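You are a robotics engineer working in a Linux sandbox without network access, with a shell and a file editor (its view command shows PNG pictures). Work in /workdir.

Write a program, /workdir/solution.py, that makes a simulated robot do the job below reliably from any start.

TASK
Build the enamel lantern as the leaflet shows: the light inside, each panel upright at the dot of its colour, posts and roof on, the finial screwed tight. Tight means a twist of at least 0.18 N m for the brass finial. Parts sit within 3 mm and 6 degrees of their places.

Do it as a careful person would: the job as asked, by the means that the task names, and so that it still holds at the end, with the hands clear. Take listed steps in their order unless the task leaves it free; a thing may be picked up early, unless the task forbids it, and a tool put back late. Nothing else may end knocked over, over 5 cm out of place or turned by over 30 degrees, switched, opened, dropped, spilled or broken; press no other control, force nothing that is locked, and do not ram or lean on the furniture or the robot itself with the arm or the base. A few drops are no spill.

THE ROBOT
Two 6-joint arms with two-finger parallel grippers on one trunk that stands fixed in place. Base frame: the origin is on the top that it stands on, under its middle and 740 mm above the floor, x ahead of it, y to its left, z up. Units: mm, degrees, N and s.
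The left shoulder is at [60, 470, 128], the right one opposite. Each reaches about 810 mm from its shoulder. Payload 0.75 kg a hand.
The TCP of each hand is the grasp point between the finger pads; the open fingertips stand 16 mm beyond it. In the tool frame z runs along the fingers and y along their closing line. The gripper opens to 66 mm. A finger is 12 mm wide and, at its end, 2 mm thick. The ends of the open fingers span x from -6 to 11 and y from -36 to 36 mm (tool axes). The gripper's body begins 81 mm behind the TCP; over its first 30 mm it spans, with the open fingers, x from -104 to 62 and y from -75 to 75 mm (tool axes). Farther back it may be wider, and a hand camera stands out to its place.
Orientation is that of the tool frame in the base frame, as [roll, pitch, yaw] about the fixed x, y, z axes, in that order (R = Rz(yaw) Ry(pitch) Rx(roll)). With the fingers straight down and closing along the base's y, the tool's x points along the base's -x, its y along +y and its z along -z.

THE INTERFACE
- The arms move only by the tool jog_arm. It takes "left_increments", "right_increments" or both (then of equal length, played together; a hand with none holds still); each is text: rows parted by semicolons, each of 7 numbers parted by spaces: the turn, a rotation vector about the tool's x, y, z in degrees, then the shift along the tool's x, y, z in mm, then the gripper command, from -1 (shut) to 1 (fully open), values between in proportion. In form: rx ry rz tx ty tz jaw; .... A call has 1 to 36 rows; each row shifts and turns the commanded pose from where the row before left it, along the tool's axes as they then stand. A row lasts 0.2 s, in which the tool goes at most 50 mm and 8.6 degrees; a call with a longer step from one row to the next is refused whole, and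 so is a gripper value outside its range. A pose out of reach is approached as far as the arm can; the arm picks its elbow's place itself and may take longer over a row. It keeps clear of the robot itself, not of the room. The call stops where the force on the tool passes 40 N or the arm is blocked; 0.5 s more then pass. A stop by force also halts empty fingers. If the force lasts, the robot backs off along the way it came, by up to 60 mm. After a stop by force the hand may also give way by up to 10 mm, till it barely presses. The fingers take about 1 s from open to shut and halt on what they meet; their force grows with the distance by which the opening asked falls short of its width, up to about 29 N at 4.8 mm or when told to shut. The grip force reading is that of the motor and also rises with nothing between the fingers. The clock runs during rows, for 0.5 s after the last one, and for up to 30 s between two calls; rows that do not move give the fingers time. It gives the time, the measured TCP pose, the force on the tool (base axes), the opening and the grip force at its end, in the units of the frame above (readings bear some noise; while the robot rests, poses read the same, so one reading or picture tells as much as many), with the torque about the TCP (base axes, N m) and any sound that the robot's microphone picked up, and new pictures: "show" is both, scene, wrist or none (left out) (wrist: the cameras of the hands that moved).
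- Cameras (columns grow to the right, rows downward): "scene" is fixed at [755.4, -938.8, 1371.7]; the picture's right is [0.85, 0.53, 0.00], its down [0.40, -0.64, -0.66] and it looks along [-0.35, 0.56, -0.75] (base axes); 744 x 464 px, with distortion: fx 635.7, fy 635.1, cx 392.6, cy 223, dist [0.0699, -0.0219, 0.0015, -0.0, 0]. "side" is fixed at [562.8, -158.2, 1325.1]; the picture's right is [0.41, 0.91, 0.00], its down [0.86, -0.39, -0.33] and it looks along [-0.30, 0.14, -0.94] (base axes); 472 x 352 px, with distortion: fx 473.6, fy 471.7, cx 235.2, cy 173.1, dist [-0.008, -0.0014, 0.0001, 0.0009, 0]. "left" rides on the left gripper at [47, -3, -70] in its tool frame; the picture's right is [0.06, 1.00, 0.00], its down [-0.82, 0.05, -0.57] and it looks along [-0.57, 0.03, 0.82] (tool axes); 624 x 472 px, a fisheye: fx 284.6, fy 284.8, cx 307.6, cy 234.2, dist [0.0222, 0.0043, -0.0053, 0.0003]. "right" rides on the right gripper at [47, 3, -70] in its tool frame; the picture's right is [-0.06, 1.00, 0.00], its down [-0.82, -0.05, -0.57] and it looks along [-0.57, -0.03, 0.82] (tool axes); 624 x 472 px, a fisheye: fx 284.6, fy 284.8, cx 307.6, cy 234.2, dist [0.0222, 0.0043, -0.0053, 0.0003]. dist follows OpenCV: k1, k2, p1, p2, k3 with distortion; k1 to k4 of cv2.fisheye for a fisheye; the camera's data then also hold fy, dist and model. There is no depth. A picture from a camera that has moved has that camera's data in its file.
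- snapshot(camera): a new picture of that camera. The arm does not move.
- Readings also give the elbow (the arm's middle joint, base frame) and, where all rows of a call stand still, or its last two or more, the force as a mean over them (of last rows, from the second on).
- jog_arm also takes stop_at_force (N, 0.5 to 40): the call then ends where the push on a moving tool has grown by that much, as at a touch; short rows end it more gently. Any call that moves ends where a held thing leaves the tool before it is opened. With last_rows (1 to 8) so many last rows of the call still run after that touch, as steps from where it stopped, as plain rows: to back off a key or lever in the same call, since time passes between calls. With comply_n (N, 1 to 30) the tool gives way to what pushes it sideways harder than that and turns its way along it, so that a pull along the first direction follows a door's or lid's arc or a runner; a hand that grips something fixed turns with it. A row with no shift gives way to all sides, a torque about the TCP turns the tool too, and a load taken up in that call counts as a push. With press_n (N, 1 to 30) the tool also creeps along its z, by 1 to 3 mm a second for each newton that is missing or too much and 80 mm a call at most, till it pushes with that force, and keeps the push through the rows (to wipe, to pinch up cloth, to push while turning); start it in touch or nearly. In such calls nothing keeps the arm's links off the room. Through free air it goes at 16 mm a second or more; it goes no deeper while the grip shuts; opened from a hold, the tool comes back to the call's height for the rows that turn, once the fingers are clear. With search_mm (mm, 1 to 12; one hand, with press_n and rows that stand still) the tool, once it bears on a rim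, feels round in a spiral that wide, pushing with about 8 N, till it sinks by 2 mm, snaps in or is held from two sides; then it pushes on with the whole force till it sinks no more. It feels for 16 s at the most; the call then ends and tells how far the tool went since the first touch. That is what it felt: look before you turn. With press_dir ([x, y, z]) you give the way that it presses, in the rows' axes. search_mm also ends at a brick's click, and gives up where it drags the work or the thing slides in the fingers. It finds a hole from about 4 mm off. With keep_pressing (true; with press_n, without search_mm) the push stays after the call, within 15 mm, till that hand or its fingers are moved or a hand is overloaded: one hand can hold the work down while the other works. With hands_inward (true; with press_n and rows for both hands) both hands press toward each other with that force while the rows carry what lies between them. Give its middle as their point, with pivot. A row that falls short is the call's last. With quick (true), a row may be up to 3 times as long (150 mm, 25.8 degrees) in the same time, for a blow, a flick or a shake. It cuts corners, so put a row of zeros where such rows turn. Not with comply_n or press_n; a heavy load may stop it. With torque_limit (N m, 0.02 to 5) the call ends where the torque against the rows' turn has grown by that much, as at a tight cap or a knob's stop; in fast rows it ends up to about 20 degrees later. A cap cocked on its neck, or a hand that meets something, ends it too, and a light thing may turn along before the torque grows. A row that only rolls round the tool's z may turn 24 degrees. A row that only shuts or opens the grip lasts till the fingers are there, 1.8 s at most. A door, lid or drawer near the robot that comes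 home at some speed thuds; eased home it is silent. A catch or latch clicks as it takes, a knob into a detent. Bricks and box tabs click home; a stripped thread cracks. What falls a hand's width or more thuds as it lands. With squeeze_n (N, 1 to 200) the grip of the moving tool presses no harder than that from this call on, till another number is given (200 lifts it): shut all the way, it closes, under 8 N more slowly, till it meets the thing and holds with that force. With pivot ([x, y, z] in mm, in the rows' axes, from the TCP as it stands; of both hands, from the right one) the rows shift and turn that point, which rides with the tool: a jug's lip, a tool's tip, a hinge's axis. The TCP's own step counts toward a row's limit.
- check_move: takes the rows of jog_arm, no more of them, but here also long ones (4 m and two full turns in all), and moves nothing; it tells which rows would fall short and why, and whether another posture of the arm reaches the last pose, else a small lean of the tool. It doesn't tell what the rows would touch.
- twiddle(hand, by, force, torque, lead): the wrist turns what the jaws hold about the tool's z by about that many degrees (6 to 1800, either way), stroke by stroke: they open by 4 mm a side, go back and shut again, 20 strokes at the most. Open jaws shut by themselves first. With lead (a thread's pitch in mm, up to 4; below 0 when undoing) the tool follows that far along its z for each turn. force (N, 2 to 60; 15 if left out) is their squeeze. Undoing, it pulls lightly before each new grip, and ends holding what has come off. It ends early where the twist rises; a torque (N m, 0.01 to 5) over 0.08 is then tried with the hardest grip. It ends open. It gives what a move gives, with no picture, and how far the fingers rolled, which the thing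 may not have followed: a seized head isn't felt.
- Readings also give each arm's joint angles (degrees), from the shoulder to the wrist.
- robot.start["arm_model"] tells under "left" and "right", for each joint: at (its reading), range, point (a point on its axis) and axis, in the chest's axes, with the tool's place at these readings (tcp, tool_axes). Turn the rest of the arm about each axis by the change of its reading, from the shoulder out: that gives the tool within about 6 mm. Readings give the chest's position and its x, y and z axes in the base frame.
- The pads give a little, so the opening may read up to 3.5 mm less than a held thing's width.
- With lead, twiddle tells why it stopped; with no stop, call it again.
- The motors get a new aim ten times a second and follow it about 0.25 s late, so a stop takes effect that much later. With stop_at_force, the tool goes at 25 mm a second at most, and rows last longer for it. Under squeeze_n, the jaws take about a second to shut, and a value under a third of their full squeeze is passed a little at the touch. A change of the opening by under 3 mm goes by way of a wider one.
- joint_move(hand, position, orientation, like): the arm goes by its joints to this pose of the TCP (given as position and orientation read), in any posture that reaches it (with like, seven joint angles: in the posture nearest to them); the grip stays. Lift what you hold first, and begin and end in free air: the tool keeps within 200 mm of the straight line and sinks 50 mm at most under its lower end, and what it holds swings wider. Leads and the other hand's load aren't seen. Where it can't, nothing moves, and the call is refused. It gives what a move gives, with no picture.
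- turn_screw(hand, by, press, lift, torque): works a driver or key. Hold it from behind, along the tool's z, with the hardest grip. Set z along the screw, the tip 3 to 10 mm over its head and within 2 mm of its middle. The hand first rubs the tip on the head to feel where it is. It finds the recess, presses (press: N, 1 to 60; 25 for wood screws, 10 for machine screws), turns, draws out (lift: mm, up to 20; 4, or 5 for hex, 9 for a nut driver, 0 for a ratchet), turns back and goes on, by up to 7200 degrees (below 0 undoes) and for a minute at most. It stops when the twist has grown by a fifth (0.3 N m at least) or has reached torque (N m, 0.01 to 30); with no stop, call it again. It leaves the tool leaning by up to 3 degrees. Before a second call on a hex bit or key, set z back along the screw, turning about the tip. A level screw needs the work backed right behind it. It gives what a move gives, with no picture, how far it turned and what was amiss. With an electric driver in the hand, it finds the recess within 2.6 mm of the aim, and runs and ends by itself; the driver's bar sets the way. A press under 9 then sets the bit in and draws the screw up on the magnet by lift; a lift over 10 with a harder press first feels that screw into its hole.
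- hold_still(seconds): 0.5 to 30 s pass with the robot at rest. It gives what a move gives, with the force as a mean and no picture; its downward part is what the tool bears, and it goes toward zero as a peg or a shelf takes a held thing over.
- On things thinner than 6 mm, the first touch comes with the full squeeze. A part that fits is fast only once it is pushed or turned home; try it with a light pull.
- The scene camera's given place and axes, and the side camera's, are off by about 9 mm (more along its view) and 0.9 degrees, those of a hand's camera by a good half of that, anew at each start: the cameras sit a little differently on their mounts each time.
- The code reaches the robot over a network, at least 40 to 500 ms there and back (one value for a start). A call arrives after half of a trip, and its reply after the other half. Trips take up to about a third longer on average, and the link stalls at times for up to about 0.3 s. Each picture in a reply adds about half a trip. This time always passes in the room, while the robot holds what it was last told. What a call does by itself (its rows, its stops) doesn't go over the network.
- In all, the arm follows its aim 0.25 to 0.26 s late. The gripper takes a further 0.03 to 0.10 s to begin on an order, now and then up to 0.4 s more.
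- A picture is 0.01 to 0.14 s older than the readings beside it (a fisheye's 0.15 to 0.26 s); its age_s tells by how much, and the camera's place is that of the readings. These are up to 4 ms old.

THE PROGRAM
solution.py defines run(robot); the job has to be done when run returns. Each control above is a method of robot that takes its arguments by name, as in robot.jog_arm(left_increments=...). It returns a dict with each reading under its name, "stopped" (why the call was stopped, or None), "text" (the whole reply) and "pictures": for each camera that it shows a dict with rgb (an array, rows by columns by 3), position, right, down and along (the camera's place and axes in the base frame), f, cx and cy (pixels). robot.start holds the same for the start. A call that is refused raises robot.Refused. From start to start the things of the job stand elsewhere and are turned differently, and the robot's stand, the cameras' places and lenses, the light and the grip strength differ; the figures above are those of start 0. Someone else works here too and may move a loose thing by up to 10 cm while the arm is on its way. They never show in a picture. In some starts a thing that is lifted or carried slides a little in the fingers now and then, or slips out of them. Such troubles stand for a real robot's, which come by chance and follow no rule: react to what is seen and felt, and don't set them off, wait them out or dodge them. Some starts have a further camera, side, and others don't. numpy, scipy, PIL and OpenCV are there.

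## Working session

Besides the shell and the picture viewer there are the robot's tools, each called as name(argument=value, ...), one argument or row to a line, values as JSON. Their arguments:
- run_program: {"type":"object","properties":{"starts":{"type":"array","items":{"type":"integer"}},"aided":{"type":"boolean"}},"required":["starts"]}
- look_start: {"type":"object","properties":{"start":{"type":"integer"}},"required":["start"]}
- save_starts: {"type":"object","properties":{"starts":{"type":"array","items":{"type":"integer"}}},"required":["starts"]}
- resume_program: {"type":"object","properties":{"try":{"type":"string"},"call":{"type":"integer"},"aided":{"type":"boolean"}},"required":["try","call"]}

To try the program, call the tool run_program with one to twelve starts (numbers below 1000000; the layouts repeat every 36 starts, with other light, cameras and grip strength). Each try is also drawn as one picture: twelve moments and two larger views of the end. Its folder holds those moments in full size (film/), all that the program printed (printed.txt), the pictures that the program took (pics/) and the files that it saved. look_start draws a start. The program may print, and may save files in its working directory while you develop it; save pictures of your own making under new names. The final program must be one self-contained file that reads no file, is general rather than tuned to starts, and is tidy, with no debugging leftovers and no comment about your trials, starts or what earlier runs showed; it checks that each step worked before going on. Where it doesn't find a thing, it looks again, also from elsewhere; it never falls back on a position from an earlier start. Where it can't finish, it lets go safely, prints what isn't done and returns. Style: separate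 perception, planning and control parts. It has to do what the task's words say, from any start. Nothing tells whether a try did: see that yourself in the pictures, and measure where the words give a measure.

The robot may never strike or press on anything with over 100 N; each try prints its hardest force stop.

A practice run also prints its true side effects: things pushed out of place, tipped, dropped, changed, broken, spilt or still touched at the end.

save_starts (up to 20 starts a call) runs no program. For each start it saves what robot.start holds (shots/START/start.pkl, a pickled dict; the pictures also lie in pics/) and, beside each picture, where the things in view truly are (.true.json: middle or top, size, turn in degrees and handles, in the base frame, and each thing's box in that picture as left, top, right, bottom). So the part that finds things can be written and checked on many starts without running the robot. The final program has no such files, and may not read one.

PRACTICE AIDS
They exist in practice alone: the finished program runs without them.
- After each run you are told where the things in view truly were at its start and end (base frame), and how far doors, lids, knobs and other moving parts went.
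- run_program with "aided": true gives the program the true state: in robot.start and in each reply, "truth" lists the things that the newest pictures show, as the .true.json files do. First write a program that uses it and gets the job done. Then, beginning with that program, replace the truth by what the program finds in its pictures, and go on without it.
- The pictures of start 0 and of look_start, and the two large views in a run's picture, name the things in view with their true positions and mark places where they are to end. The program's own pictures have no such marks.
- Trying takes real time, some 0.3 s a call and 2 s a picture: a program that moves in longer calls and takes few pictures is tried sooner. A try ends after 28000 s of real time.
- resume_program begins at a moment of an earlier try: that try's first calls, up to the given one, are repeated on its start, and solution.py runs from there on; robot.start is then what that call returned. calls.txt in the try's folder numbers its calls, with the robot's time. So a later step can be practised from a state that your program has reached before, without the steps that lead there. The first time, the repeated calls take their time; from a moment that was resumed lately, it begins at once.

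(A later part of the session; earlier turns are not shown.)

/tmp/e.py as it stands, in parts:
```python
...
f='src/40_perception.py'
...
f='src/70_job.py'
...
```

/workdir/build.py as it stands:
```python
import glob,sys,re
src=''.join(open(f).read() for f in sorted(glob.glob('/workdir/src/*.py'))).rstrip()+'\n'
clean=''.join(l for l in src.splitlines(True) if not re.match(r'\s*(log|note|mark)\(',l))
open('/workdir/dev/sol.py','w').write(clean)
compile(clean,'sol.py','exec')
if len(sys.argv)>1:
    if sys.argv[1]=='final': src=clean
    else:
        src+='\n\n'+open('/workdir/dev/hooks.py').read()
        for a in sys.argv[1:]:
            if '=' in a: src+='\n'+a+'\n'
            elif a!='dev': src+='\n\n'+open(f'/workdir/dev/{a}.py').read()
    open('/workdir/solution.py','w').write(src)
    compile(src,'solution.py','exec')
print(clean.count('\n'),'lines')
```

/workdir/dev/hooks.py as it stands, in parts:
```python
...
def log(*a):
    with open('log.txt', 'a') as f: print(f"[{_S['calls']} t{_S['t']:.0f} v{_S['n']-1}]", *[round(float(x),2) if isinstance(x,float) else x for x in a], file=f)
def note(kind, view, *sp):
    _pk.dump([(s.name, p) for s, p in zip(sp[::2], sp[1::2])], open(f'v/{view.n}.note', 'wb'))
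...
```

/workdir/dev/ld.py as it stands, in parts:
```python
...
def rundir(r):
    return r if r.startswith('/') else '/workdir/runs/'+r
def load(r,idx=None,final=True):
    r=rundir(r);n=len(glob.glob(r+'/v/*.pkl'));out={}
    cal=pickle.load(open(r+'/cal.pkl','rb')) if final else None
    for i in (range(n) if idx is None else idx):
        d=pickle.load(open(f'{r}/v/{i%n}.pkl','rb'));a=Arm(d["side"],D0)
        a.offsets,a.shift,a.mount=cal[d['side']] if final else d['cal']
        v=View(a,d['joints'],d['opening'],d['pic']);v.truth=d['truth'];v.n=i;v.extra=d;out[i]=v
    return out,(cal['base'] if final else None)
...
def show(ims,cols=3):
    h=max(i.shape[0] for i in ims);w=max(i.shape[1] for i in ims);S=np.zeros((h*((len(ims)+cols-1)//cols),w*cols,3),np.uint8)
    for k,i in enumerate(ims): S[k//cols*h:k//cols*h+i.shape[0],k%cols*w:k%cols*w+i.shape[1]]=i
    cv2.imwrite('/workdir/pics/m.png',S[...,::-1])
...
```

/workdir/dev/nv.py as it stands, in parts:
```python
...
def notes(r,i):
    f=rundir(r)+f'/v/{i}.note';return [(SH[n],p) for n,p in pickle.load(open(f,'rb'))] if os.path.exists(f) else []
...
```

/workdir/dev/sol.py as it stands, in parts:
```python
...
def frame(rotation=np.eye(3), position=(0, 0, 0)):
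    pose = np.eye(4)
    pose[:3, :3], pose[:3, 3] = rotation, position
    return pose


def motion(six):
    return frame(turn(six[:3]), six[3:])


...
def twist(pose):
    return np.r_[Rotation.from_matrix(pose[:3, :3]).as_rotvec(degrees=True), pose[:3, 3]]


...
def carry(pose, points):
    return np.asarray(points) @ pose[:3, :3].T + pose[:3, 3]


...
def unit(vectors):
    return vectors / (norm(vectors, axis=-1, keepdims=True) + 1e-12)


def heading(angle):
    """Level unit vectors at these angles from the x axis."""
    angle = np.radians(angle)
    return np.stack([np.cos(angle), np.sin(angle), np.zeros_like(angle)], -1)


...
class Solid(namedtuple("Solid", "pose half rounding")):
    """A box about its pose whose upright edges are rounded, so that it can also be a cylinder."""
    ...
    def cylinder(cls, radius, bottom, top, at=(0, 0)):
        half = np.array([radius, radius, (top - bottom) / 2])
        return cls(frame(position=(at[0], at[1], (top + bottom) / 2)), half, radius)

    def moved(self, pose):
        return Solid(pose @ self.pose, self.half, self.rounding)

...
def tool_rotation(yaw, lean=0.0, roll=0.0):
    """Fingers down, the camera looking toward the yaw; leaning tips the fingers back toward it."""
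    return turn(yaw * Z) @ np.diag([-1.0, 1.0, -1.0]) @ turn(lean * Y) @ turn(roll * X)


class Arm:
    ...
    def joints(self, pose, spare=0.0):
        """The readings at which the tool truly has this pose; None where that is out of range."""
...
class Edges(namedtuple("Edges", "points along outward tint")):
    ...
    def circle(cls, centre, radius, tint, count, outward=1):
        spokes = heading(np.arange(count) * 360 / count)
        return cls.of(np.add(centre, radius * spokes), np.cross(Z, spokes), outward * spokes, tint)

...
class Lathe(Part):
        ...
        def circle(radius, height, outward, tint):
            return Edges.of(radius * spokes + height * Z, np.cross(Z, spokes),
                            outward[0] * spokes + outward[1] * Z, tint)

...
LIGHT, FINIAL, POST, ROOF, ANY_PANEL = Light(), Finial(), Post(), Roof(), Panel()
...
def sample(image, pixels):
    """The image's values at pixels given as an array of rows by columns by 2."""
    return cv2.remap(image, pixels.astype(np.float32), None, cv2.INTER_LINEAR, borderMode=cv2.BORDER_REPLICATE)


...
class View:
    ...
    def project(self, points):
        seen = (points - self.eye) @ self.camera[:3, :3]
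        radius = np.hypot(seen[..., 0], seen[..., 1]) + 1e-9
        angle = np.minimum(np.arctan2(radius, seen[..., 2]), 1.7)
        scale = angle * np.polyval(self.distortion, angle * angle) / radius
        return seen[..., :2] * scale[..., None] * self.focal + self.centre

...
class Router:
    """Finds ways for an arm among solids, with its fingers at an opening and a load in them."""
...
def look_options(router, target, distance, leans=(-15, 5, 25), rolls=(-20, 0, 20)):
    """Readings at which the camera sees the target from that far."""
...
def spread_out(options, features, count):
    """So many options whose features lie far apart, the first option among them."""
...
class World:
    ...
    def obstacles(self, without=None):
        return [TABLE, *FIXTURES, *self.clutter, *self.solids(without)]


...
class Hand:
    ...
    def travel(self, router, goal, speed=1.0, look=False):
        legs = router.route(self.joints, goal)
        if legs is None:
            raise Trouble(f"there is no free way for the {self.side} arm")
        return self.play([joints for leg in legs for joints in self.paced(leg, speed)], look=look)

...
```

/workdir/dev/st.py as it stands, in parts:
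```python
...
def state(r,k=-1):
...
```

```bash
cd /workdir && cat src/70*.py src/80*.py src/90*.py dev/hooks.py dev/x2.py dev/st.py dev/nv.py dev/lg.sh dev/ed.py dev/ld.py
```

```text
UNSEEN = Solid.box((-100, -420, 0), (400, 420, 195))  # where things may stand before they are found
HALVES = {"right": ((-60, -440), (360, 40)), "left": ((-60, -40), (360, 440))}
KIT = ((ANY_PANEL, "right", 6), (POST, "left", 6), (ROOF, "left", 1), (LIGHT, "right", 1), (FINIAL, "right", 1))
HOLDER = Solid.box((-10, -22, -10), (10, 22, 15))


class Surveyor:
    """Takes the cameras round and keeps the world up to date with what they see."""

    def __init__(self, hands, world):
        self.hands, self.world, self.overviews = hands, world, {}

    def router(self, hand):
        return Router(hand.arm, [TABLE, *FIXTURES, UNSEEN], FULL_OPENING)

    def park(self, hand):
        pose = frame(tool_rotation(60 * hand.arm.sign), (300, -430 * hand.arm.sign, 260))
        router = self.router(hand) if not self.world.things else Router(hand.arm, self.world.obstacles(), hand.asked_opening)
        hand.travel(router, hand.arm.joints(pose))

    def glimpse_base(self, hand):
        """Finds the base roughly; the view that shows it, and its pose there."""
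        router = self.router(hand)
        for target in ((230, 0, 20), (170, 60, 20), (280, -60, 20), (170, -60, 20), (280, 60, 20)):
            options = look_options(router, np.array(target, float), 330, leans=(0, 15))
            view = hand.travel(router, min(options, key=lambda q: abs(q - hand.joints).max()), look=True)
            fit = spot_base(view, np.array(target), 150)
            if fit:
                return view, fit.pose
        raise Trouble("the base is nowhere to be seen")

    def sight_base(self, hand, views):
        """Looks at the base from several sides; also sets the camera's mount."""
        first, pose = self.glimpse_base(hand)
        router = self.router(hand)
        options = [first.joints] + look_options(router, np.r_[pose[:2, 3], 20], 325)
        postures = spread_out(options, np.array(options) * [3, 1, 1, 1.5, 1, 0.5], 6)[1:]
        seen = [first] + [hand.travel(router, joints, look=True) for joints in tour(hand.joints, postures)]
        calibrate_mount(hand.arm, views + seen)
        fits = [spot_base(view, pose[:3, 3], 70) for view in seen]
        return [(view, fit) for view, fit in zip(seen, fits) if fit]

    def calibrate(self):
        starts = {side: [hand.view()] for side, hand in self.hands.items()}
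        for side, hand in self.hands.items():
            calibrate_mount(hand.arm, starts[side])
        self.park(self.hands["left"])
        found = []
        for side, hand in self.hands.items():
            found += self.sight_base(hand, starts[side])
            self.overviews[side] = self.look_over(hand)
            self.park(hand)
        pose, errors = calibrate_arms([hand.arm for hand in self.hands.values()], *zip(*found))
        log('cal', errors, twist(pose))
        self.world.set_base(pose)
        self.read_dots([view for view, _ in found])
        for view in itertools.chain(*self.overviews.values()):
            view.refresh()

    def read_dots(self, views):
        pose, blockers = self.world.base_pose, [BASE.rod.moved(self.world.base_pose), *self.world.thing_solids()]
        self.world.dots = deal_colours([colour_shares(carry(pose, BASE.dot(k)), Z, views, blockers) for k in range(6)])

    def look_over(self, hand):
        """Views of the arm's half of the table."""
        router, postures = self.router(hand), []
        for x in (110, 240):
            options = look_options(router, np.array([x, -245.0 * hand.arm.sign, 50]), 330, leans=(-20, 0, 20))
            options.sort(key=lambda joints: abs(joints - hand.joints).max())
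            postures += spread_out(options, [(hand.arm.pose(q) @ hand.arm.mount)[:3, 3] for q in options], 3)
        return [hand.travel(router, joints, look=True) for joints in tour(hand.joints, postures)]

    def take_stock(self):
        world = self.world
        for part, side, count in KIT:
            poses = find_parts(part, count, self.overviews[side], *HALVES[side], world.solids())
            if len(poses) < count:
                raise Trouble(f"a {part.name} is nowhere to be seen")
            world.things += [Thing(part, pose) for pose in poses]
        panels = world.loose(ANY_PANEL)
        shares = [colour_shares(carry(panel.pose, panel.part.enamel), panel.pose[:3, 0], self.overviews["right"],
                                world.solids(panel)) for panel in panels]
        for panel, colour in zip(panels, deal_colours(shares)):
            panel.part = PANELS[colour]
            world.clutter.append(HOLDER.moved(panel.pose))
        log('stock', *[f"\n   {t} {carry(t.pose, t.part.middle)} {t.pose[:3, 2]}" for t in world.things])

    def inspect(self, hand, thing):
        """Looks at a thing that may lie any way round from near by, and from three sides."""
        middle = carry(thing.pose, thing.part.middle)
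        router = Router(hand.arm, self.world.obstacles(), hand.asked_opening)
        options = look_options(router, middle, 180, leans=(-25, 0, 20), rolls=(-25, 0, 25))
        options.sort(key=lambda joints: abs(joints - hand.joints).max())
        postures = spread_out(options, [(hand.arm.pose(q) @ hand.arm.mount)[:3, 3] for q in options], 3)
        views = [hand.travel(router, joints, look=True) for joints in tour(hand.joints, postures)]
        pose = find_stance(thing.part, middle, views, self.world.solids(thing))
        if pose is None:
            raise Trouble(f"the {thing} is not where it was")
        thing.pose = pose
        log('inspect', thing, carry(pose, thing.part.middle), pose[:3, 2])


class Fitter:
    """Moves parts: from where they are into a hand, and from there to the table or to their seats."""

    def __init__(self, hand, world):
        self.hand, self.world = hand, world
        self.thing, self.held = None, None  # what is in the hand, and its pose in the tool frame

    def router(self):
        hand, thing = self.hand, self.thing
        if thing is None:
            return Router(hand.arm, self.world.obstacles(), hand.asked_opening)
        return carrier(hand.arm, self.world, thing, self.held)

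    def pick(self, thing, hold):
        """Takes the thing by this hold and lifts it."""
        hand, part = self.hand, thing.part
        hand.asked_opening = min(part.width + 14, FULL_OPENING)
        view = hand.arrive(self.router(), way_down(thing.pose @ hold)[0])
        likeness, pose = track(part, thing.pose, view, part.slop, blockers=self.world.solids(thing))
        note('pick', view, part, pose)
        log('pick', thing, likeness, twist(inv(thing.pose) @ pose))
        if likeness < 0.3:
            raise Trouble(f"the {thing} is not where it was")
        thing.pose = pose
        hand.run_in(way_down(thing.pose @ hold))
        log('  at grasp', twist(inv(thing.pose @ hold) @ hand.pose))
        hand.set_opening(0)
        self.thing, self.held = thing, squared(part, inv(hand.pose) @ thing.pose)
        self.check_grip()
        self.see_load(hand.slide([shifted(hand.pose, RUN_UP * Z)], 5, look=True))

    def check_grip(self):
        if abs(self.hand.opening - self.thing.part.width + 1) > 4:
            thing, self.thing = self.thing, None
            raise Trouble(f"the {thing} is not in the fingers")

    def see_load(self, view):
        """Finds how the load lies in the hand."""
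        self.check_grip()
        likeness, held = fit_held(self.thing.part, self.held, view, self.world.solids(self.thing))
        note('held', view, self.thing.part, view.tool @ held)
        log('  held', self.hand.opening, likeness, held[:3, 3], twist(inv(self.held) @ held)[[0, 1, 5]])
        if likeness < 0.1:
            raise Trouble(f"the {self.thing} does not lie in the hand as it should")
        self.held, self.thing.pose = held, view.tool @ held

    def see_base(self, view):
        """Finds the base anew, so that it is known as this hand sees it here."""
        world = self.world
        fit = fit_edges(BASE, world.base_pose, [view], [0.4, 0.4, 1, 3, 3, 2], (9, *WIDE), world.thing_solids())
        note('base', view, *([self.thing.part, self.thing.pose] if self.thing else []), BASE, fit.pose)
        log('  base', fit.share, fit.support, twist(inv(world.base_pose) @ fit.pose))
        if fit.share > 0.5 and fit.support > 25:
            world.set_base(fit.pose)
            return True
        return False

    def insert(self, seat):
        """Carries the load to its seat in the base and leads it in."""
        hand, world, thing, part = self.hand, self.world, self.thing, self.thing.part
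        hold = plan_delivery(hand.arm, world, thing, self.held, hand.joints, way_in(part, world.base_pose @ seat))
        if hold is None:
            raise Trouble(f"the {thing} cannot be led in as it is held")
        spin = hold @ self.held
        log(' insert', thing, hand.reach(world.base_pose @ seat @ hold), angle_between(hold[:3, 2], -Z))

        def tool(x, z):
            return world.base_pose @ seat @ frame(position=(x, 0, z)) @ spin @ inv(self.held)

        def miss():
            return twist(inv(world.base_pose @ seat) @ hand.pose @ self.held @ inv(spin))

        def measure(view):
            self.see_load(view)
            seen = self.see_base(view)
            log('   seen', miss())
            return seen

        def way(*ends):
            return [tool(part.aside, part.entry + RUN_UP), tool(0, part.entry + 3), *ends]

        if not measure(hand.travel(self.router(), hand.reach(way()[0]), look=True)):
            raise Trouble("the base is not where it was")
        for attempt in range(5):
            view = hand.run_in(way(), look=True)
            log('   rehearsed', miss())
            measure(view)
            view = hand.run_in(way(tool(0, part.entry - 8)), touching=True, look=True)
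            log('   tried', miss(), hand.reply[hand.side + '_force'])
            measure(view)
            if miss()[5] < part.entry - 3:
                break
        else:
            raise Trouble(f"the {thing} does not go in")
        view = hand.slide([tool(0, part.release or -3)], 5, touching=True, look=True)
        log('   home', miss(), hand.reply[hand.side + '_force'])
        measure(view)
        hand.set_opening(part.width + 5)
        thing.seat, thing.pose, self.thing = seat @ spin, world.base_pose @ seat @ spin, None
        view = hand.slide([shifted(hand.pose, RUN_UP * Z)], 5, look=True)
        self.see_base(view)
        likeness, pose = track(part, thing.pose, view, [2, 2, 2, 1, 1, 4], thing.pose, world.thing_solids(thing))
        note('done', view, part, pose, BASE, world.base_pose)
        log('  RELEASED', likeness, twist(inv(thing.pose) @ pose))


# ----------------------------------------------------------------------------------------------
# The job
# ----------------------------------------------------------------------------------------------

class Job:
    def __init__(self, robot):
        self.hands = {side: Hand(robot, side) for side in ("right", "left")}
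        self.world = World()
        self.surveyor = Surveyor(self.hands, self.world)
        self.fitters = {side: Fitter(hand, self.world) for side, hand in self.hands.items()}

    def install(self, side, things, seat):
        mark(self)
        hand = self.hands[side]
        plans = [plan_transfer(hand.arm, self.world, thing, way_in(thing.part, self.world.base_pose @ seat)) for thing in things]
        best = int(np.argmin([cost for cost, _ in plans]))
        log('plans', np.array([c for c, _ in plans]))
        if np.isinf(plans[best][0]):
            raise Trouble(f"the {things[0]} cannot be brought to its place")
        self.fitters[side].pick(things[best], plans[best][1])
        self.fitters[side].insert(seat)

    def far_first(self, side, seats):
        far = max(range(6), key=lambda k: norm((self.world.base_pose @ seats(k))[:2, 3] - self.hands[side].arm.shoulder[:2]))
        return (far + np.array([0, 1, -1, 2, -2, 3])) % 6

    def is_open(self, seat):
        return all(norm(thing.seat[:3, 3] - seat[:3, 3]) > 1 for thing in self.world.fitted())

    def build(self):
        world, right = self.world, self.hands["right"]
        for light in world.loose(LIGHT):
            self.surveyor.inspect(right, light)
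            self.install("right", [light], frame(position=BASE.PLATE * Z))
        for k in self.far_first("right", BASE.slot):
            if self.is_open(BASE.slot(k)):
                self.install("right", world.loose(PANELS[world.dots[k]]), BASE.slot(k))
        self.surveyor.park(right)
        for k in self.far_first("left", BASE.pin):
            if self.is_open(BASE.pin(k)):
                self.install("left", world.loose(POST), BASE.pin(k))
        mark(self)


def run(robot):
    job = Job(robot)
    job.surveyor.calibrate()
    job.surveyor.take_stock()
    job.build()
# ---------------- development hooks
import pickle as _pk, time as _tm, traceback as _tb, sys as _sys, os as _os
cv2.setNumThreads(1)
np.set_printoptions(precision=2, suppress=True, linewidth=220)
_S = dict(n=0, calls=0, t=0, truth=None, t0=_tm.time(), job=None)
def log(*a):
    with open('log.txt', 'a') as f: print(f"[{_S['calls']} t{_S['t']:.0f} v{_S['n']-1}]", *[round(float(x),2) if isinstance(x,float) else x for x in a], file=f)
def note(kind, view, *sp):
    _pk.dump([(s.name, p) for s, p in zip(sp[::2], sp[1::2])], open(f'v/{view.n}.note', 'wb'))
def _leans(T):
    T = T['things'] if isinstance(T, dict) else T
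    b = [t for t in T if 'base' in t['name']]
    if b: _S['b'] = np.array(b[0]['centre'])
    if 'b' not in _S: return
    L = _S.setdefault('L', {}); ch = False
    for t in T:
        d = np.array(t['centre']) - _S['b']
        if 'panel' in t['name'] and norm(d[:2]) < 70 and t['centre'][2] < 76.5:
            k = int(bearing(d) % 360 // 10 * 10); k = min(list(L) + [k], key=lambda j: abs(wrapped(j - k)) - 25 * (j in L)); x = round(norm(d[:2]) - 57.15)
            if abs(L.get(k, 99) - x) > 1: L[k] = x; ch = True
    if ch: log('LEANS', L)
_play = Hand.play
def _p(self, path, touching=False, **k):
    a, sl = self.aim, self.slack
    r = _play(self, path, touching, **k)
    with open('moves.txt', 'a') as f: print(_S['calls'], self.arm.sign, int(touching), len(path), self.opening, *np.r_[a, path[-1], self.joints, sl, self.slack].round(3), file=f)
    return r
Hand.play = _p
class _Spy:
    def __init__(s, r): s._r = r; s.start = r.start; s.Refused = r.Refused
    def __getstate__(s): return {}
    def __getattr__(s, k):
        if k.startswith('_'): raise AttributeError(k)
        f = getattr(s._r, k)
        def g(**kw):
            t0 = _tm.time(); r = f(**kw); _S['calls'] += 1; _S['t'] = r.get('t', _S['t'])
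            if r.get('truth'): _S['truth'] = r['truth']; _leans(r['truth'])
            with open('replies.txt', 'a') as o: print(_S['calls'], k, round(_tm.time() - t0, 1), {a: b for a, b in kw.items() if 'incr' not in a}, r['text'].replace('\n', ' | '), file=o)
            if r.get('stopped'): log('STOPPED', r['stopped'])
            return r
        return g
_view = Hand.view
def _v(self):
    v = _view(self); v.n = _S['n']; _S['n'] += 1
    _os.makedirs('v', exist_ok=True)
    a = self.arm
    _pk.dump(dict(side=self.side, joints=self.joints, opening=self.opening, pic=self.reply['pictures'][self.side], truth=self.reply.get('truth'),
                  cal=(a.offsets, a.shift, a.mount), t=_S['t']), open(f'v/{v.n}.pkl', 'wb'))
    return v
Hand.view = _v
_cal = Surveyor.calibrate
def _c(s):
    _cal(s)
    _pk.dump({k: (h.arm.offsets, h.arm.shift, h.arm.mount) for k, h in s.hands.items()} | {'base': s.world.base_pose}, open('cal.pkl', 'wb'))
Surveyor.calibrate = _c
_PARTS = {p.name: p for p in (LIGHT, FINIAL, POST, ROOF, *PANELS.values())}
def mark(job):
    w = job.world
    st = dict(hands={k: (h.arm.offsets, h.arm.shift, h.arm.mount, h.aim, h.slack, h.asked_opening) for k, h in job.hands.items()},
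              base=w.base_pose, dots=w.dots, clutter=[tuple(s) for s in w.clutter],
              things=[dict(vars(t), part=t.part.name) for t in w.things], calls=_S['calls'],
              loads={k: (w.things.index(f.thing), f.held) for k, f in job.fitters.items() if f.thing})
    _os.makedirs('m', exist_ok=True); _pk.dump(st, open(f"m/{_S['calls']}.pkl", 'wb')); log('MARK')
def restore(job, st):
    w = job.world
    for k, h in job.hands.items(): h.arm.offsets, h.arm.shift, h.arm.mount, h.aim, h.slack, h.asked_opening = st['hands'][k]
    w.base_pose, w.dots, w.clutter = st['base'], st['dots'], [Solid(*s) for s in st['clutter']]
    w.things = [Thing(**{k: v for k, v in dict(t, part=_PARTS[(t.get('colour', '') + ' ' + t['part']).strip()]).items() if k != 'colour'}) for t in st['things']]
    for k, (i, held) in st['loads'].items(): job.fitters[k].thing, job.fitters[k].held = w.things[i], held
    _S['calls'] = st['calls']
    _pk.dump({k: (h.arm.offsets, h.arm.shift, h.arm.mount) for k, h in job.hands.items()} | {'base': w.base_pose}, open('cal.pkl', 'wb'))
RESUME = None
def resumed(job): job.build()
_run = run
def run(robot):
    try:
        if RESUME:
            r, c = RESUME.split(':')
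            robot = _Spy(robot); s0 = _pk.load(open('/workdir/shots/0/start.pkl', 'rb'))
            real = robot.start; robot.start = s0
            job = Job(robot); robot.start = real
            for h in job.hands.values(): h.read(real)
            restore(job, _pk.load(open(f'/workdir/runs/{r}/m/{c}.pkl', 'rb')))
            resumed(job)
        else: _run(_Spy(robot))
    except Trouble as e: log('TROUBLE', e)
    except Exception: log('EXC', _tb.format_exc()[-700:])
    log('END real', round(_tm.time() - _S['t0']), 'cpu', round(_tm.process_time()))
def resumed(job):
    w, L, R = job.world, job.hands['left'], job.hands['right']; f = job.fitters['left']
    for p in ((330, 150, 300), (350, 130, 330), (380, 130, 300)):
        q = L.arm.joints(frame(tool_rotation(-52, 80), p))
        if q is not None: break
    L.travel(f.router(), q)
    centre = carry(L.pose @ f.held, 10*Z)
    router = job.fitters['right'].router()
    router.solids = router.solids + [Solid.cylinder(100, -10, 200).moved(L.pose @ f.held)]
    opts = look_options(router, centre, 230, leans=(60, 80, 100, 120), rolls=(-20, 0, 20))
    log(len(opts))
    opts.sort(key=lambda q: -unit(centre-(R.arm.pose(q)@R.arm.mount)[:3,3])@(L.pose@f.held)[:3,2])
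    for q in spread_out(opts, [(R.arm.pose(q) @ R.arm.mount)[:3, 3] for q in opts], 4):
        v = R.travel(router, q, look=True); note('u', v, ROOF, L.pose @ f.held)
from ld import *
P={p.name:p for p in (LIGHT,FINIAL,POST,ROOF,*PANELS.values())}
def state(r,k=-1):
    fs=sorted(glob.glob(rundir(r)+'/m/*.pkl'),key=lambda f:int(f.split('/')[-1][:-4]))
    st=pickle.load(open(fs[k] if k<20 else f'{rundir(r)}/m/{k}.pkl','rb'))
    w=World();w.base_pose,w.dots,w.clutter=st['base'],st['dots'],[Solid(*s) for s in st['clutter']]
    w.things=[Thing(**{k: v for k, v in dict(t, part=P[(t.get('colour', '') + ' ' + t['part']).strip()]).items() if k != 'colour'}) for t in st['things']]
    A={}
    for s,h in st['hands'].items():
        a=A[s]=Arm(s,D0);a.offsets,a.shift,a.mount=h[:3];a.at=h[3]
    return w,A
from ld import *
import sys,os
SH={p.name:p for p in(BASE,LIGHT,FINIAL,POST,ANY_PANEL,ROOF,*PANELS.values())}
def notes(r,i):
    f=rundir(r)+f'/v/{i}.note';return [(SH[n],p) for n,p in pickle.load(open(f,'rb'))] if os.path.exists(f) else []
def one(r,i,mode='',size=440):
    v=load(r,[i],final=False)[0][i];N=notes(r,i)
    pts=[(E(s,p,v),(0,255,255) if s is BASE else (255,0,255)) for s,p in N] if 'n' not in mode else []
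    if 'f' in mode or not N: return draw(v,pts,s=size/472,r=12)
    s,p=N[0];u=v.project(carry(p,s.solids[0].moved(np.eye(4)).outline()));lo,hi=u.min(0),u.max(0);h=max((hi-lo).max()*.58,45)
    if 'b' in mode: lo=hi=v.project(p[:3,3]);h=45
    c=(lo+hi)/2;return draw(v,pts,(c[0]-h,c[1]-h,2*h,2*h),size/(2*h),r=16)
if __name__=='__main__':
    r=sys.argv[1];ims=[];size=440;cols=4
    for a in sys.argv[2:]:
        if a.startswith('s='): size=int(a[2:]);continue
        if a.startswith('c='): cols=int(a[2:]);continue
        if '_' in a: r=a;continue
        ims.append(one(r,int(a.rstrip('fnb')),a.lstrip('0123456789'),size))
    show(ims,min(cols,len(ims)))
#!/bin/bash
# lg.sh run [tail n]
grep -v '^  *File\|^    \|^$' /workdir/runs/$1/log.txt | tail -${2:-20} | cut -c1-${3:-170}
def sub(f,a,b,n=1):
    f='/workdir/'+f if not f.startswith('/') else f
    s=open(f).read();assert a in s,(f,a);assert n==0 or s.count(a)==n,(f,a,s.count(a));open(f,'w').write(s.replace(a,b))
def between(f,a,b,new):
    """replace from marker a up to (not including) marker b"""
    f='/workdir/'+f;s=open(f).read();i=s.index(a);j=s.index(b,i+1) if b else len(s);open(f,'w').write(s[:i]+new+s[j:])
from sol import *
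import sol,pickle,glob,time
np.set_printoptions(precision=2,suppress=True,linewidth=200)
D0=pickle.load(open('/workdir/shots/0/start.pkl','rb'))
def rundir(r):
    return r if r.startswith('/') else '/workdir/runs/'+r
def load(r,idx=None,final=True):
    r=rundir(r);n=len(glob.glob(r+'/v/*.pkl'));out={}
    cal=pickle.load(open(r+'/cal.pkl','rb')) if final else None
    for i in (range(n) if idx is None else idx):
        d=pickle.load(open(f'{r}/v/{i%n}.pkl','rb'));a=Arm(d["side"],D0)
        a.offsets,a.shift,a.mount=cal[d['side']] if final else d['cal']
        v=View(a,d['joints'],d['opening'],d['pic']);v.truth=d['truth'];v.n=i;v.extra=d;out[i]=v
    return out,(cal['base'] if final else None)
def ortho(v,z,low,high,res=2):
    xs=np.arange(high[0],low[0],-res);ys=np.arange(high[1],low[1],-res)
    P=np.stack(np.meshgrid(xs,ys,[z],indexing='ij'),-1)[:,:,0]*1.
    uv=v.project(P);return (sample(v.rgb,uv)*sample(v.clear,uv)[...,None]).astype(np.uint8)
def draw(v,pts=(),box=None,s=1,gamma=.75,label=None,r=14):
    im=v.rgb
    if box is None: box=(0,0,im.shape[1],im.shape[0])
    M=np.array([[s,0,-box[0]*s],[0,s,-box[1]*s]],float)
    c=cv2.warpAffine(im.astype(np.uint8),M,(int(round(box[2]*s)),int(round(box[3]*s))),flags=cv2.INTER_CUBIC);c=(255*(c/255.)**gamma).astype(np.uint8)
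    for P,col in pts:
        if len(P):
          for q in (v.project(np.asarray(P,float).reshape(-1,3))-box[:2])*s:
            if np.all(abs(q)<5000): cv2.circle(c,(int(q[0]*16),int(q[1]*16)),r,col,-1,cv2.LINE_AA,4)
    cv2.putText(c,str(getattr(v,'n','') if label is None else label),(3,14),0,.5,(255,255,0),1)
    return c
def zoom(v,centre,radius,pts=(),size=330,**k):
    u=v.project(np.array(centre,float));h=radius/norm(v.eye-centre)*290
    return draw(v,pts,(u[0]-h,u[1]-h,2*h,2*h),size/(2*h),**k)
def show(ims,cols=3):
    h=max(i.shape[0] for i in ims);w=max(i.shape[1] for i in ims);S=np.zeros((h*((len(ims)+cols-1)//cols),w*cols,3),np.uint8)
    for k,i in enumerate(ims): S[k//cols*h:k//cols*h+i.shape[0],k%cols*w:k%cols*w+i.shape[1]]=i
    cv2.imwrite('/workdir/pics/m.png',S[...,::-1])
def E(shape,pose,v): return carry(pose,shape.edges(carry(inv(pose),v.eye)).points)
```

```bash
cd /workdir && python3 build.py && cd dev && cat > t40.py <<'E'
from st import *
w,A=state('016_start6',32)
st=pickle.load(open(rundir('016_start6')+'/m/32.pkl','rb'))
i,held=st['loads']['left'];print(twist(held), A['left'].at, A['right'].at)
L,R=A['left'],A['right']
for yaw in (128,150,90,180):
  for lean in (60,70,80):
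    for p in ((330,150,300),(380,130,300),(420,100,330)):
        q=L.joints(frame(tool_rotation(yaw,lean),p))
        if q is None: continue
        pose=L.pose(q)@held
        router=Router(R,w.obstacles(w.things[i])+[Solid.cylinder(100,-10,200).moved(pose)],66)
        c=carry(pose,10*Z)
        opts=look_options(router,c,230,leans=(40,60,80,100,120),rolls=(-20,0,20))
        best=max([unit(c-(R.pose(q)@R.mount)[:3,3])@pose[:3,2] for q in opts],default=0)
        print(yaw,lean,p,q,len(opts),round(best,2))
E
python3 t40.py
```

```text
1696 lines
[121.22 122.16  10.65  -3.05   0.27  50.85] [ 53.97  -2.89 120.68  -2.17  73.73  -8.53] [  7.8  -21.48 106.32   1.82  95.52 -51.84]
128 60 (380, 130, 300) [ 43.84 -11.73 108.6   16.1   25.96 157.14] 8 0.55
128 60 (420, 100, 330) [ 42.85  -2.76  93.26  14.39  32.34 159.  ] 8 0.55
150 60 (330, 150, 300) [  62.95  -17.87  114.33  -49.49   40.18 -123.96] 7 0.51
150 60 (380, 130, 300) [  56.3    -9.81  106.66  -44.34   35.18 -131.27] 5 0.42
150 60 (420, 100, 330) [  53.62   -1.21   91.46  -35.83   38.67 -141.92] 6 0.42
150 70 (330, 150, 300) [  64.77  -19.26  121.63  -73.31   35.31 -100.94] 7 0.63
150 70 (380, 130, 300) [  57.57  -11.28  114.25  -72.01   28.46 -104.24] 5 0.53
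150 70 (420, 100, 330) [  54.61   -3.42  100.04  -58.94   28.59 -119.48] 6 0.53
150 80 (330, 150, 300) [  65.98  -18.89  127.97 -100.39   36.87  -74.52] 9 0.73
150 80 (380, 130, 300) [  58.41  -10.97  120.62 -106.08   29.98  -70.72] 5 0.62
150 80 (420, 100, 330) [ 55.25  -3.88 107.08 -95.28  25.92 -83.77] 7 0.62
90 60 (330, 150, 300) [ 28.76  -9.44 106.28  58.05  63.27  96.36] 10 0.54
90 60 (380, 130, 300) [27.75  0.55 95.11 57.68 64.74 96.93] 11 0.57
90 60 (420, 100, 330) [ 28.88  10.05  77.13  54.15  68.38 105.44] 11 0.57
90 70 (330, 150, 300) [ 26.3   -9.71 112.67  72.56  62.6   83.47] 10 0.67
90 70 (380, 130, 300) [ 25.64   0.19 101.62  71.93  63.54  84.5 ] 11 0.7
90 70 (420, 100, 330) [27.04  8.69 85.   67.96 64.83 93.64] 12 0.7
90 80 (330, 150, 300) [ 24.73  -8.65 118.24  86.8   64.84  70.64] 10 0.77
90 80 (380, 130, 300) [ 24.31   1.1  107.15  86.02  65.29  72.11] 11 0.81
90 80 (420, 100, 330) [25.89  8.66 91.49 82.33 64.39 81.25] 12 0.81
180 60 (330, 150, 300) [ 73.31  -4.41 100.88 -61.75  73.55 -95.9 ] 5 0.25
180 60 (380, 130, 300) [  66.79    2.33   92.92  -60.8    68.53 -100.47] 4 0.11
180 60 (420, 100, 330) [  63.36   10.92   75.93  -57.25   70.12 -110.1 ] 3 0.01
180 70 (330, 150, 300) [ 75.76  -4.21 106.75 -73.95  73.67 -85.84] 4 0.18
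180 70 (380, 130, 300) [ 68.91   2.11  99.28 -74.16  67.61 -89.14] 4 0.18
180 70 (420, 100, 330) [ 65.2    9.59  83.77 -70.7   66.72 -98.75] 3 0.07
180 80 (330, 150, 300) [ 77.28  -2.91 111.92 -85.73  75.89 -76.  ] 5 0.24
180 80 (380, 130, 300) [ 70.24   3.08 104.69 -87.3   69.32 -77.9 ] 5 0.24
180 80 (420, 100, 330) [ 66.36   9.58  90.24 -84.63  66.29 -86.89] 4 0.12
```

```bash
cd /workdir && cat > dev/x2.py <<'E'
def resumed(job):
    w, L, R = job.world, job.hands['left'], job.hands['right']; f = job.fitters['left']
    q = L.arm.joints(frame(tool_rotation(90, 80), (380, 130, 300)))
    L.travel(f.router(), q)
    centre = carry(L.pose @ f.held, 10*Z)
    router = job.fitters['right'].router()
    router.solids = w.obstacles(f.thing) + [Solid.cylinder(100, -10, 200).moved(L.pose @ f.held)]
    opts = look_options(router, centre, 200, leans=(40, 60, 80, 100, 120), rolls=(-20, 0, 20))
    log(len(opts))
    opts.sort(key=lambda q: -unit(centre-(R.arm.pose(q)@R.arm.mount)[:3,3])@(L.pose@f.held)[:3,2])
    for q in spread_out(opts, [(R.arm.pose(q) @ R.arm.mount)[:3, 3] for q in opts], 5):
        v = R.travel(router, q, look=True); note('u', v, ROOF, L.pose @ f.held)
E
python3 build.py x2 "RESUME='016_start6:32'"
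```

```text
1696 lines
```

resume_program(
  try="016_start6",
  call=32,
  aided=true,
)

```text
start 6: the program ran to its end; ended at 140 s after 6 calls; force stops 0; side effects: lantern roof is still touched; picture: runs/018_start6/film.png
truly, at the start (base frame, mm): lantern base middle [222.0, 13.0, 94.0], turned -10.0 degrees; blue crane panel middle [200.0, -280.0, 67.0], turned 90.0 degrees; teal pine panel middle [125.0, -190.0, 67.0], turned 90.0 degrees; yellow blossom panel middle [50.0, -280.0, 67.0], turned 90.0 degrees; blue crane panel middle [50.0, -190.0, 67.0], turned 90.0 degrees; teal pine panel middle [200.0, -190.0, 67.0], turned 90.0 degrees; yellow blossom panel middle [125.0, -280.0, 67.0], turned 90.0 degrees; red lantern post middle [95.0, 195.0, 63.0], turned 90.0 degrees; red lantern post middle [95.0, 255.0, 63.0], turned 90.0 degrees; red lantern post middle [95.0, 315.0, 63.0], turned 90.0 degrees; red lantern post middle [40.0, 195.0, 63.0], turned 90.0 degrees; red lantern post middle [40.0, 255.0, 63.0], turned 90.0 degrees; red lantern post middle [40.0, 315.0, 63.0], turned 90.0 degrees; cream ring light middle [246.0, -259.0, 29.0], turned 144.0 degrees; green lantern roof middle [220.0, 255.0, 34.0], turned 90.0 degrees; brass finial middle [327.0, -126.0, 20.0], turned 134.0 degrees
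truly, at the end (base frame, mm): lantern base middle [165.0, 15.0, 94.0], turned -10.0 degrees; blue crane panel middle [200.0, -280.0, 67.0], turned 90.0 degrees; teal pine panel middle [125.0, -190.0, 67.0], turned 90.0 degrees; yellow blossom panel middle [50.0, -280.0, 67.0], turned 90.0 degrees; blue crane panel middle [50.0, -190.0, 67.0], turned 90.0 degrees; teal pine panel middle [200.0, -190.0, 67.0], turned 90.0 degrees; yellow blossom panel middle [125.0, -280.0, 67.0], turned 90.0 degrees; red lantern post middle [95.0, 195.0, 63.0], turned 90.0 degrees; red lantern post middle [95.0, 255.0, 63.0], turned 90.0 degrees; red lantern post middle [95.0, 315.0, 63.0], turned 90.0 degrees; red lantern post middle [40.0, 195.0, 63.0], turned 90.0 degrees; red lantern post middle [40.0, 255.0, 63.0], turned 90.0 degrees; red lantern post middle [40.0, 315.0, 63.0], turned 90.0 degrees; cream ring light middle [246.0, -259.0, 29.0], turned 144.0 degrees; green lantern roof middle [382.0, 107.0, 282.0], turned -147.0 degrees; brass finial middle [327.0, -126.0, 20.0], turned 134.0 degrees
```

```bash
cd /workdir/dev && ./lg.sh 018_start6 && python3 nv.py 018_start6 0n 1n 2n 3n 4n 0 s=500 c=3
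```

```text
[33 t122 v-1] 7
[38 t139 v4] END real 72 cpu 1
```

View /workdir/pics/m.png

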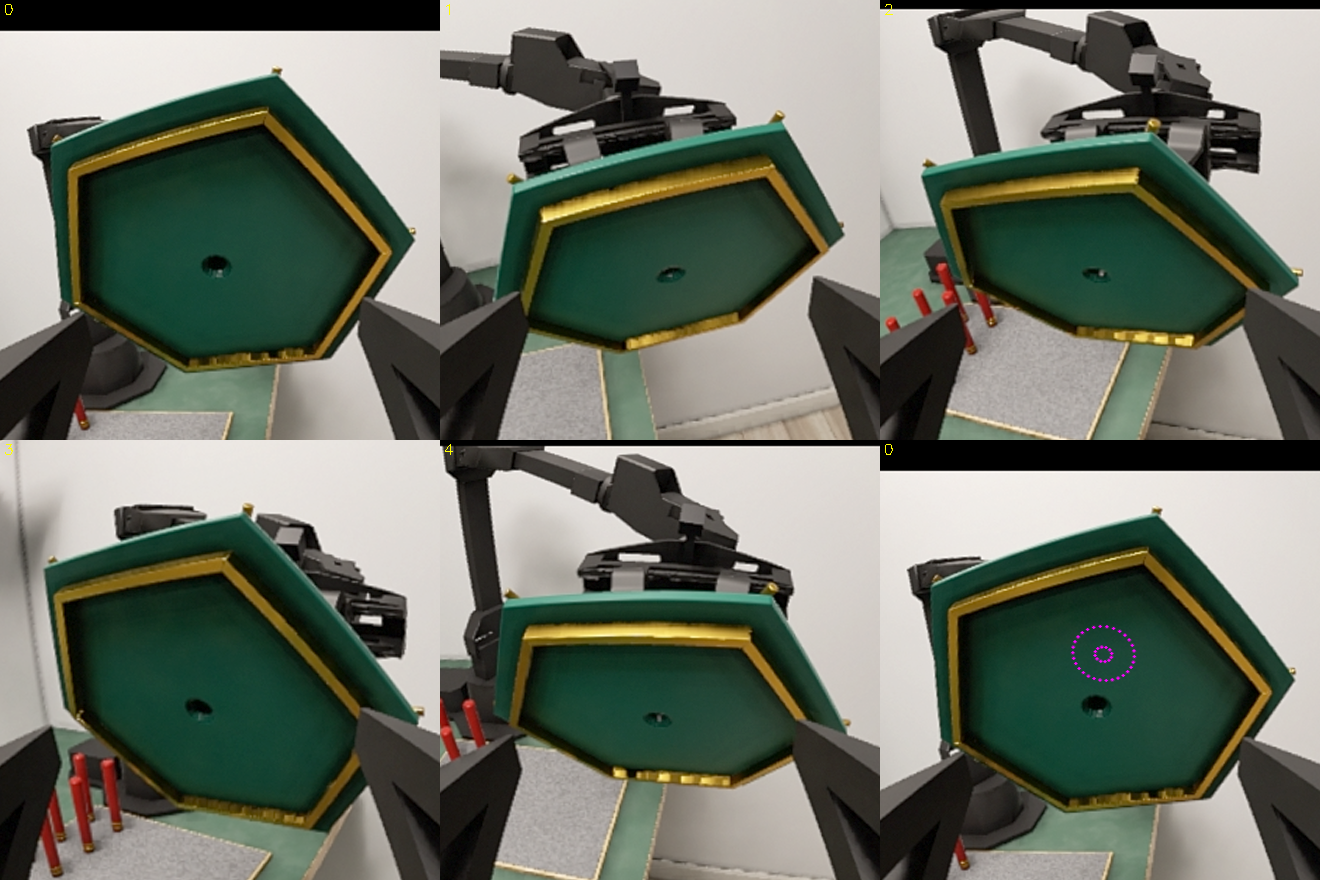

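```bash
cd /workdir/dev && cat > t41.py <<'E'
from nv import *
r='018_start6';V=load(r,final=False)[0];P=notes(r,0)[0][1]
def orth(v,P,z,h=100,res=.45):
    xs=np.arange(-h,h,res);G=np.stack(np.meshgrid(xs,xs,[z],indexing='ij'),-1)[:,:,0]*1.
    im=sample(v.rgb,v.project(G@P[:3,:3].T+P[:3,3]));im=(255*(im/255)**.7).astype(np.uint8)
    for a,c in ((81.2,(255,0,255)),(70,(0,255,255)),(66,(255,255,255))):
        pts=(a/np.cos(np.pi/6)*heading(np.arange(0,360,60))[:,1::-1]+h)/res
        for p in pts: cv2.circle(im,tuple(int(x) for x in p),2,c,-1)
    cv2.circle(im,(int(h/res),)*2,2,(255,0,0),-1)
    return im
show([orth(V[i],P,z) for z in (0,10) for i in (0,3,4)],3)
E
python3 t41.py
```

```text
(no output)
```

View /workdir/pics/m.png

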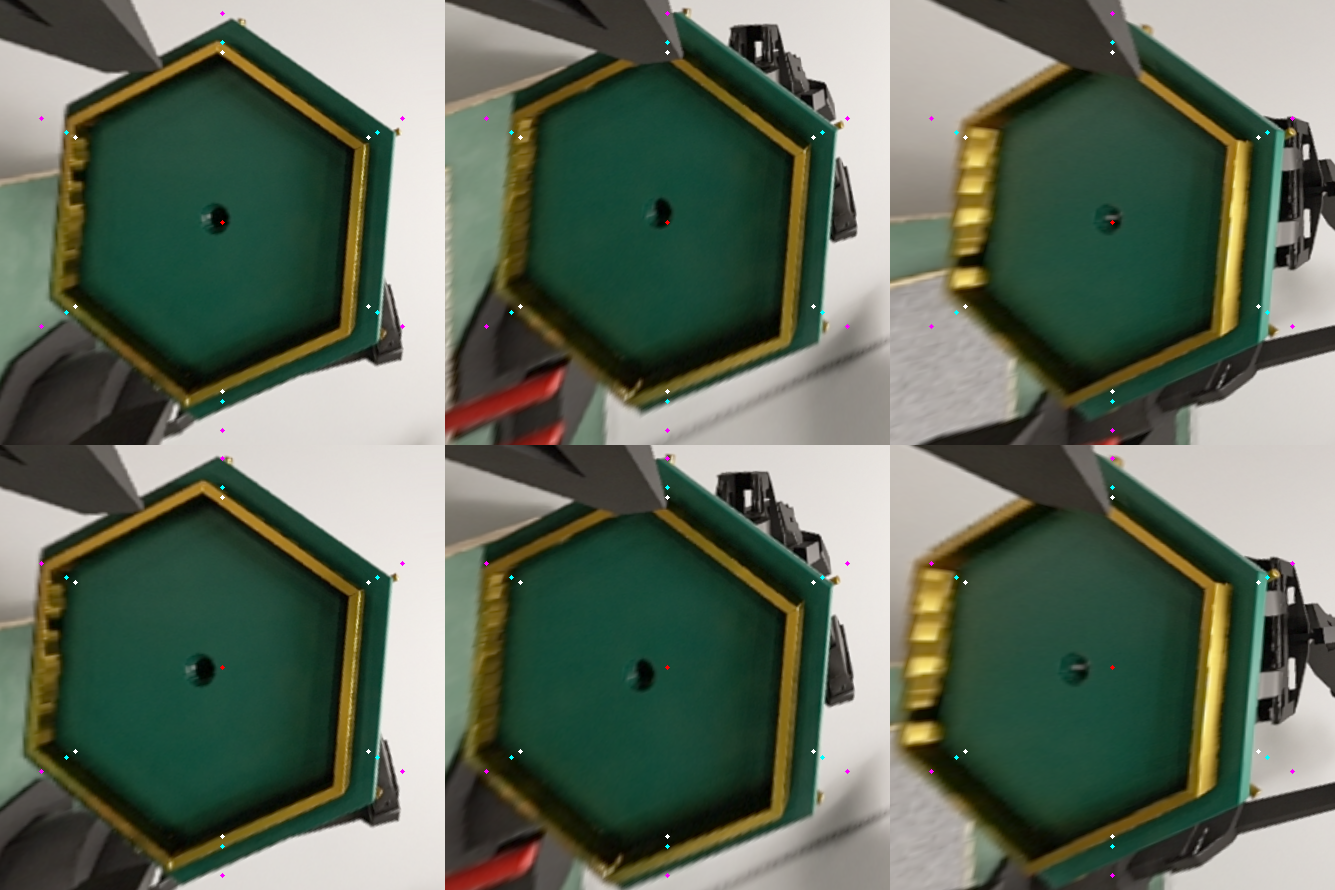

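```bash
cd /workdir/dev && cat > t42.py <<'E'
from nv import *
r='018_start6';V=load(r,final=False)[0];P=notes(r,0)[0][1]
def px(v,c,r): return v.project(carry(P,np.array([r*.45-100,c*.45-100,0])))
v=V[0]
ang=[180,120,60,0,300,240]
eav=[(233,19),(392,131),(376,345),(195,418)]
out=[(222,40),(365,143),(350,334),(188,407),(52,298),(68,125)]
inn=[(221,53),(355,150),(339,326),(189,394)]
def res(x):
    Q=P@motion(x[:6]);e=[]
    for L,a,z in ((eav,81.2,x[6]),(out,x[7],0),(inn,x[8],0)):
        for k,(c,r) in enumerate(L): e+=list(v.project(carry(Q,a/np.cos(np.pi/6)*heading(ang[k])+z*Z))-px(v,c,r))
    e+=list(v.project(carry(Q,x[9]*Z))-px(v,215,218))
    return e
s=least_squares(res,[0,0,0,0,0,0,8,68,64,10]);print(s.x,np.std(s.fun))
Q=P@motion(s.x[:6])
def orth(v,P,z,h=100,res=.3):
    xs=np.arange(-h,h,res);G=np.stack(np.meshgrid(xs,xs,[z],indexing='ij'),-1)[:,:,0]*1.
    im=sample(v.rgb,v.project(G@P[:3,:3].T+P[:3,3]));im=(255*(im/255)**.6).astype(np.uint8);return im
show([orth(v,Q,s.x[9]),orth(v,Q,s.x[9],15,.045)],2)
E
python3 t42.py
```

```text
[-4.74  1.44 -4.3  -0.12 -8.02 -0.1   5.72 71.02 66.18  6.47] 0.9332555605908579
```

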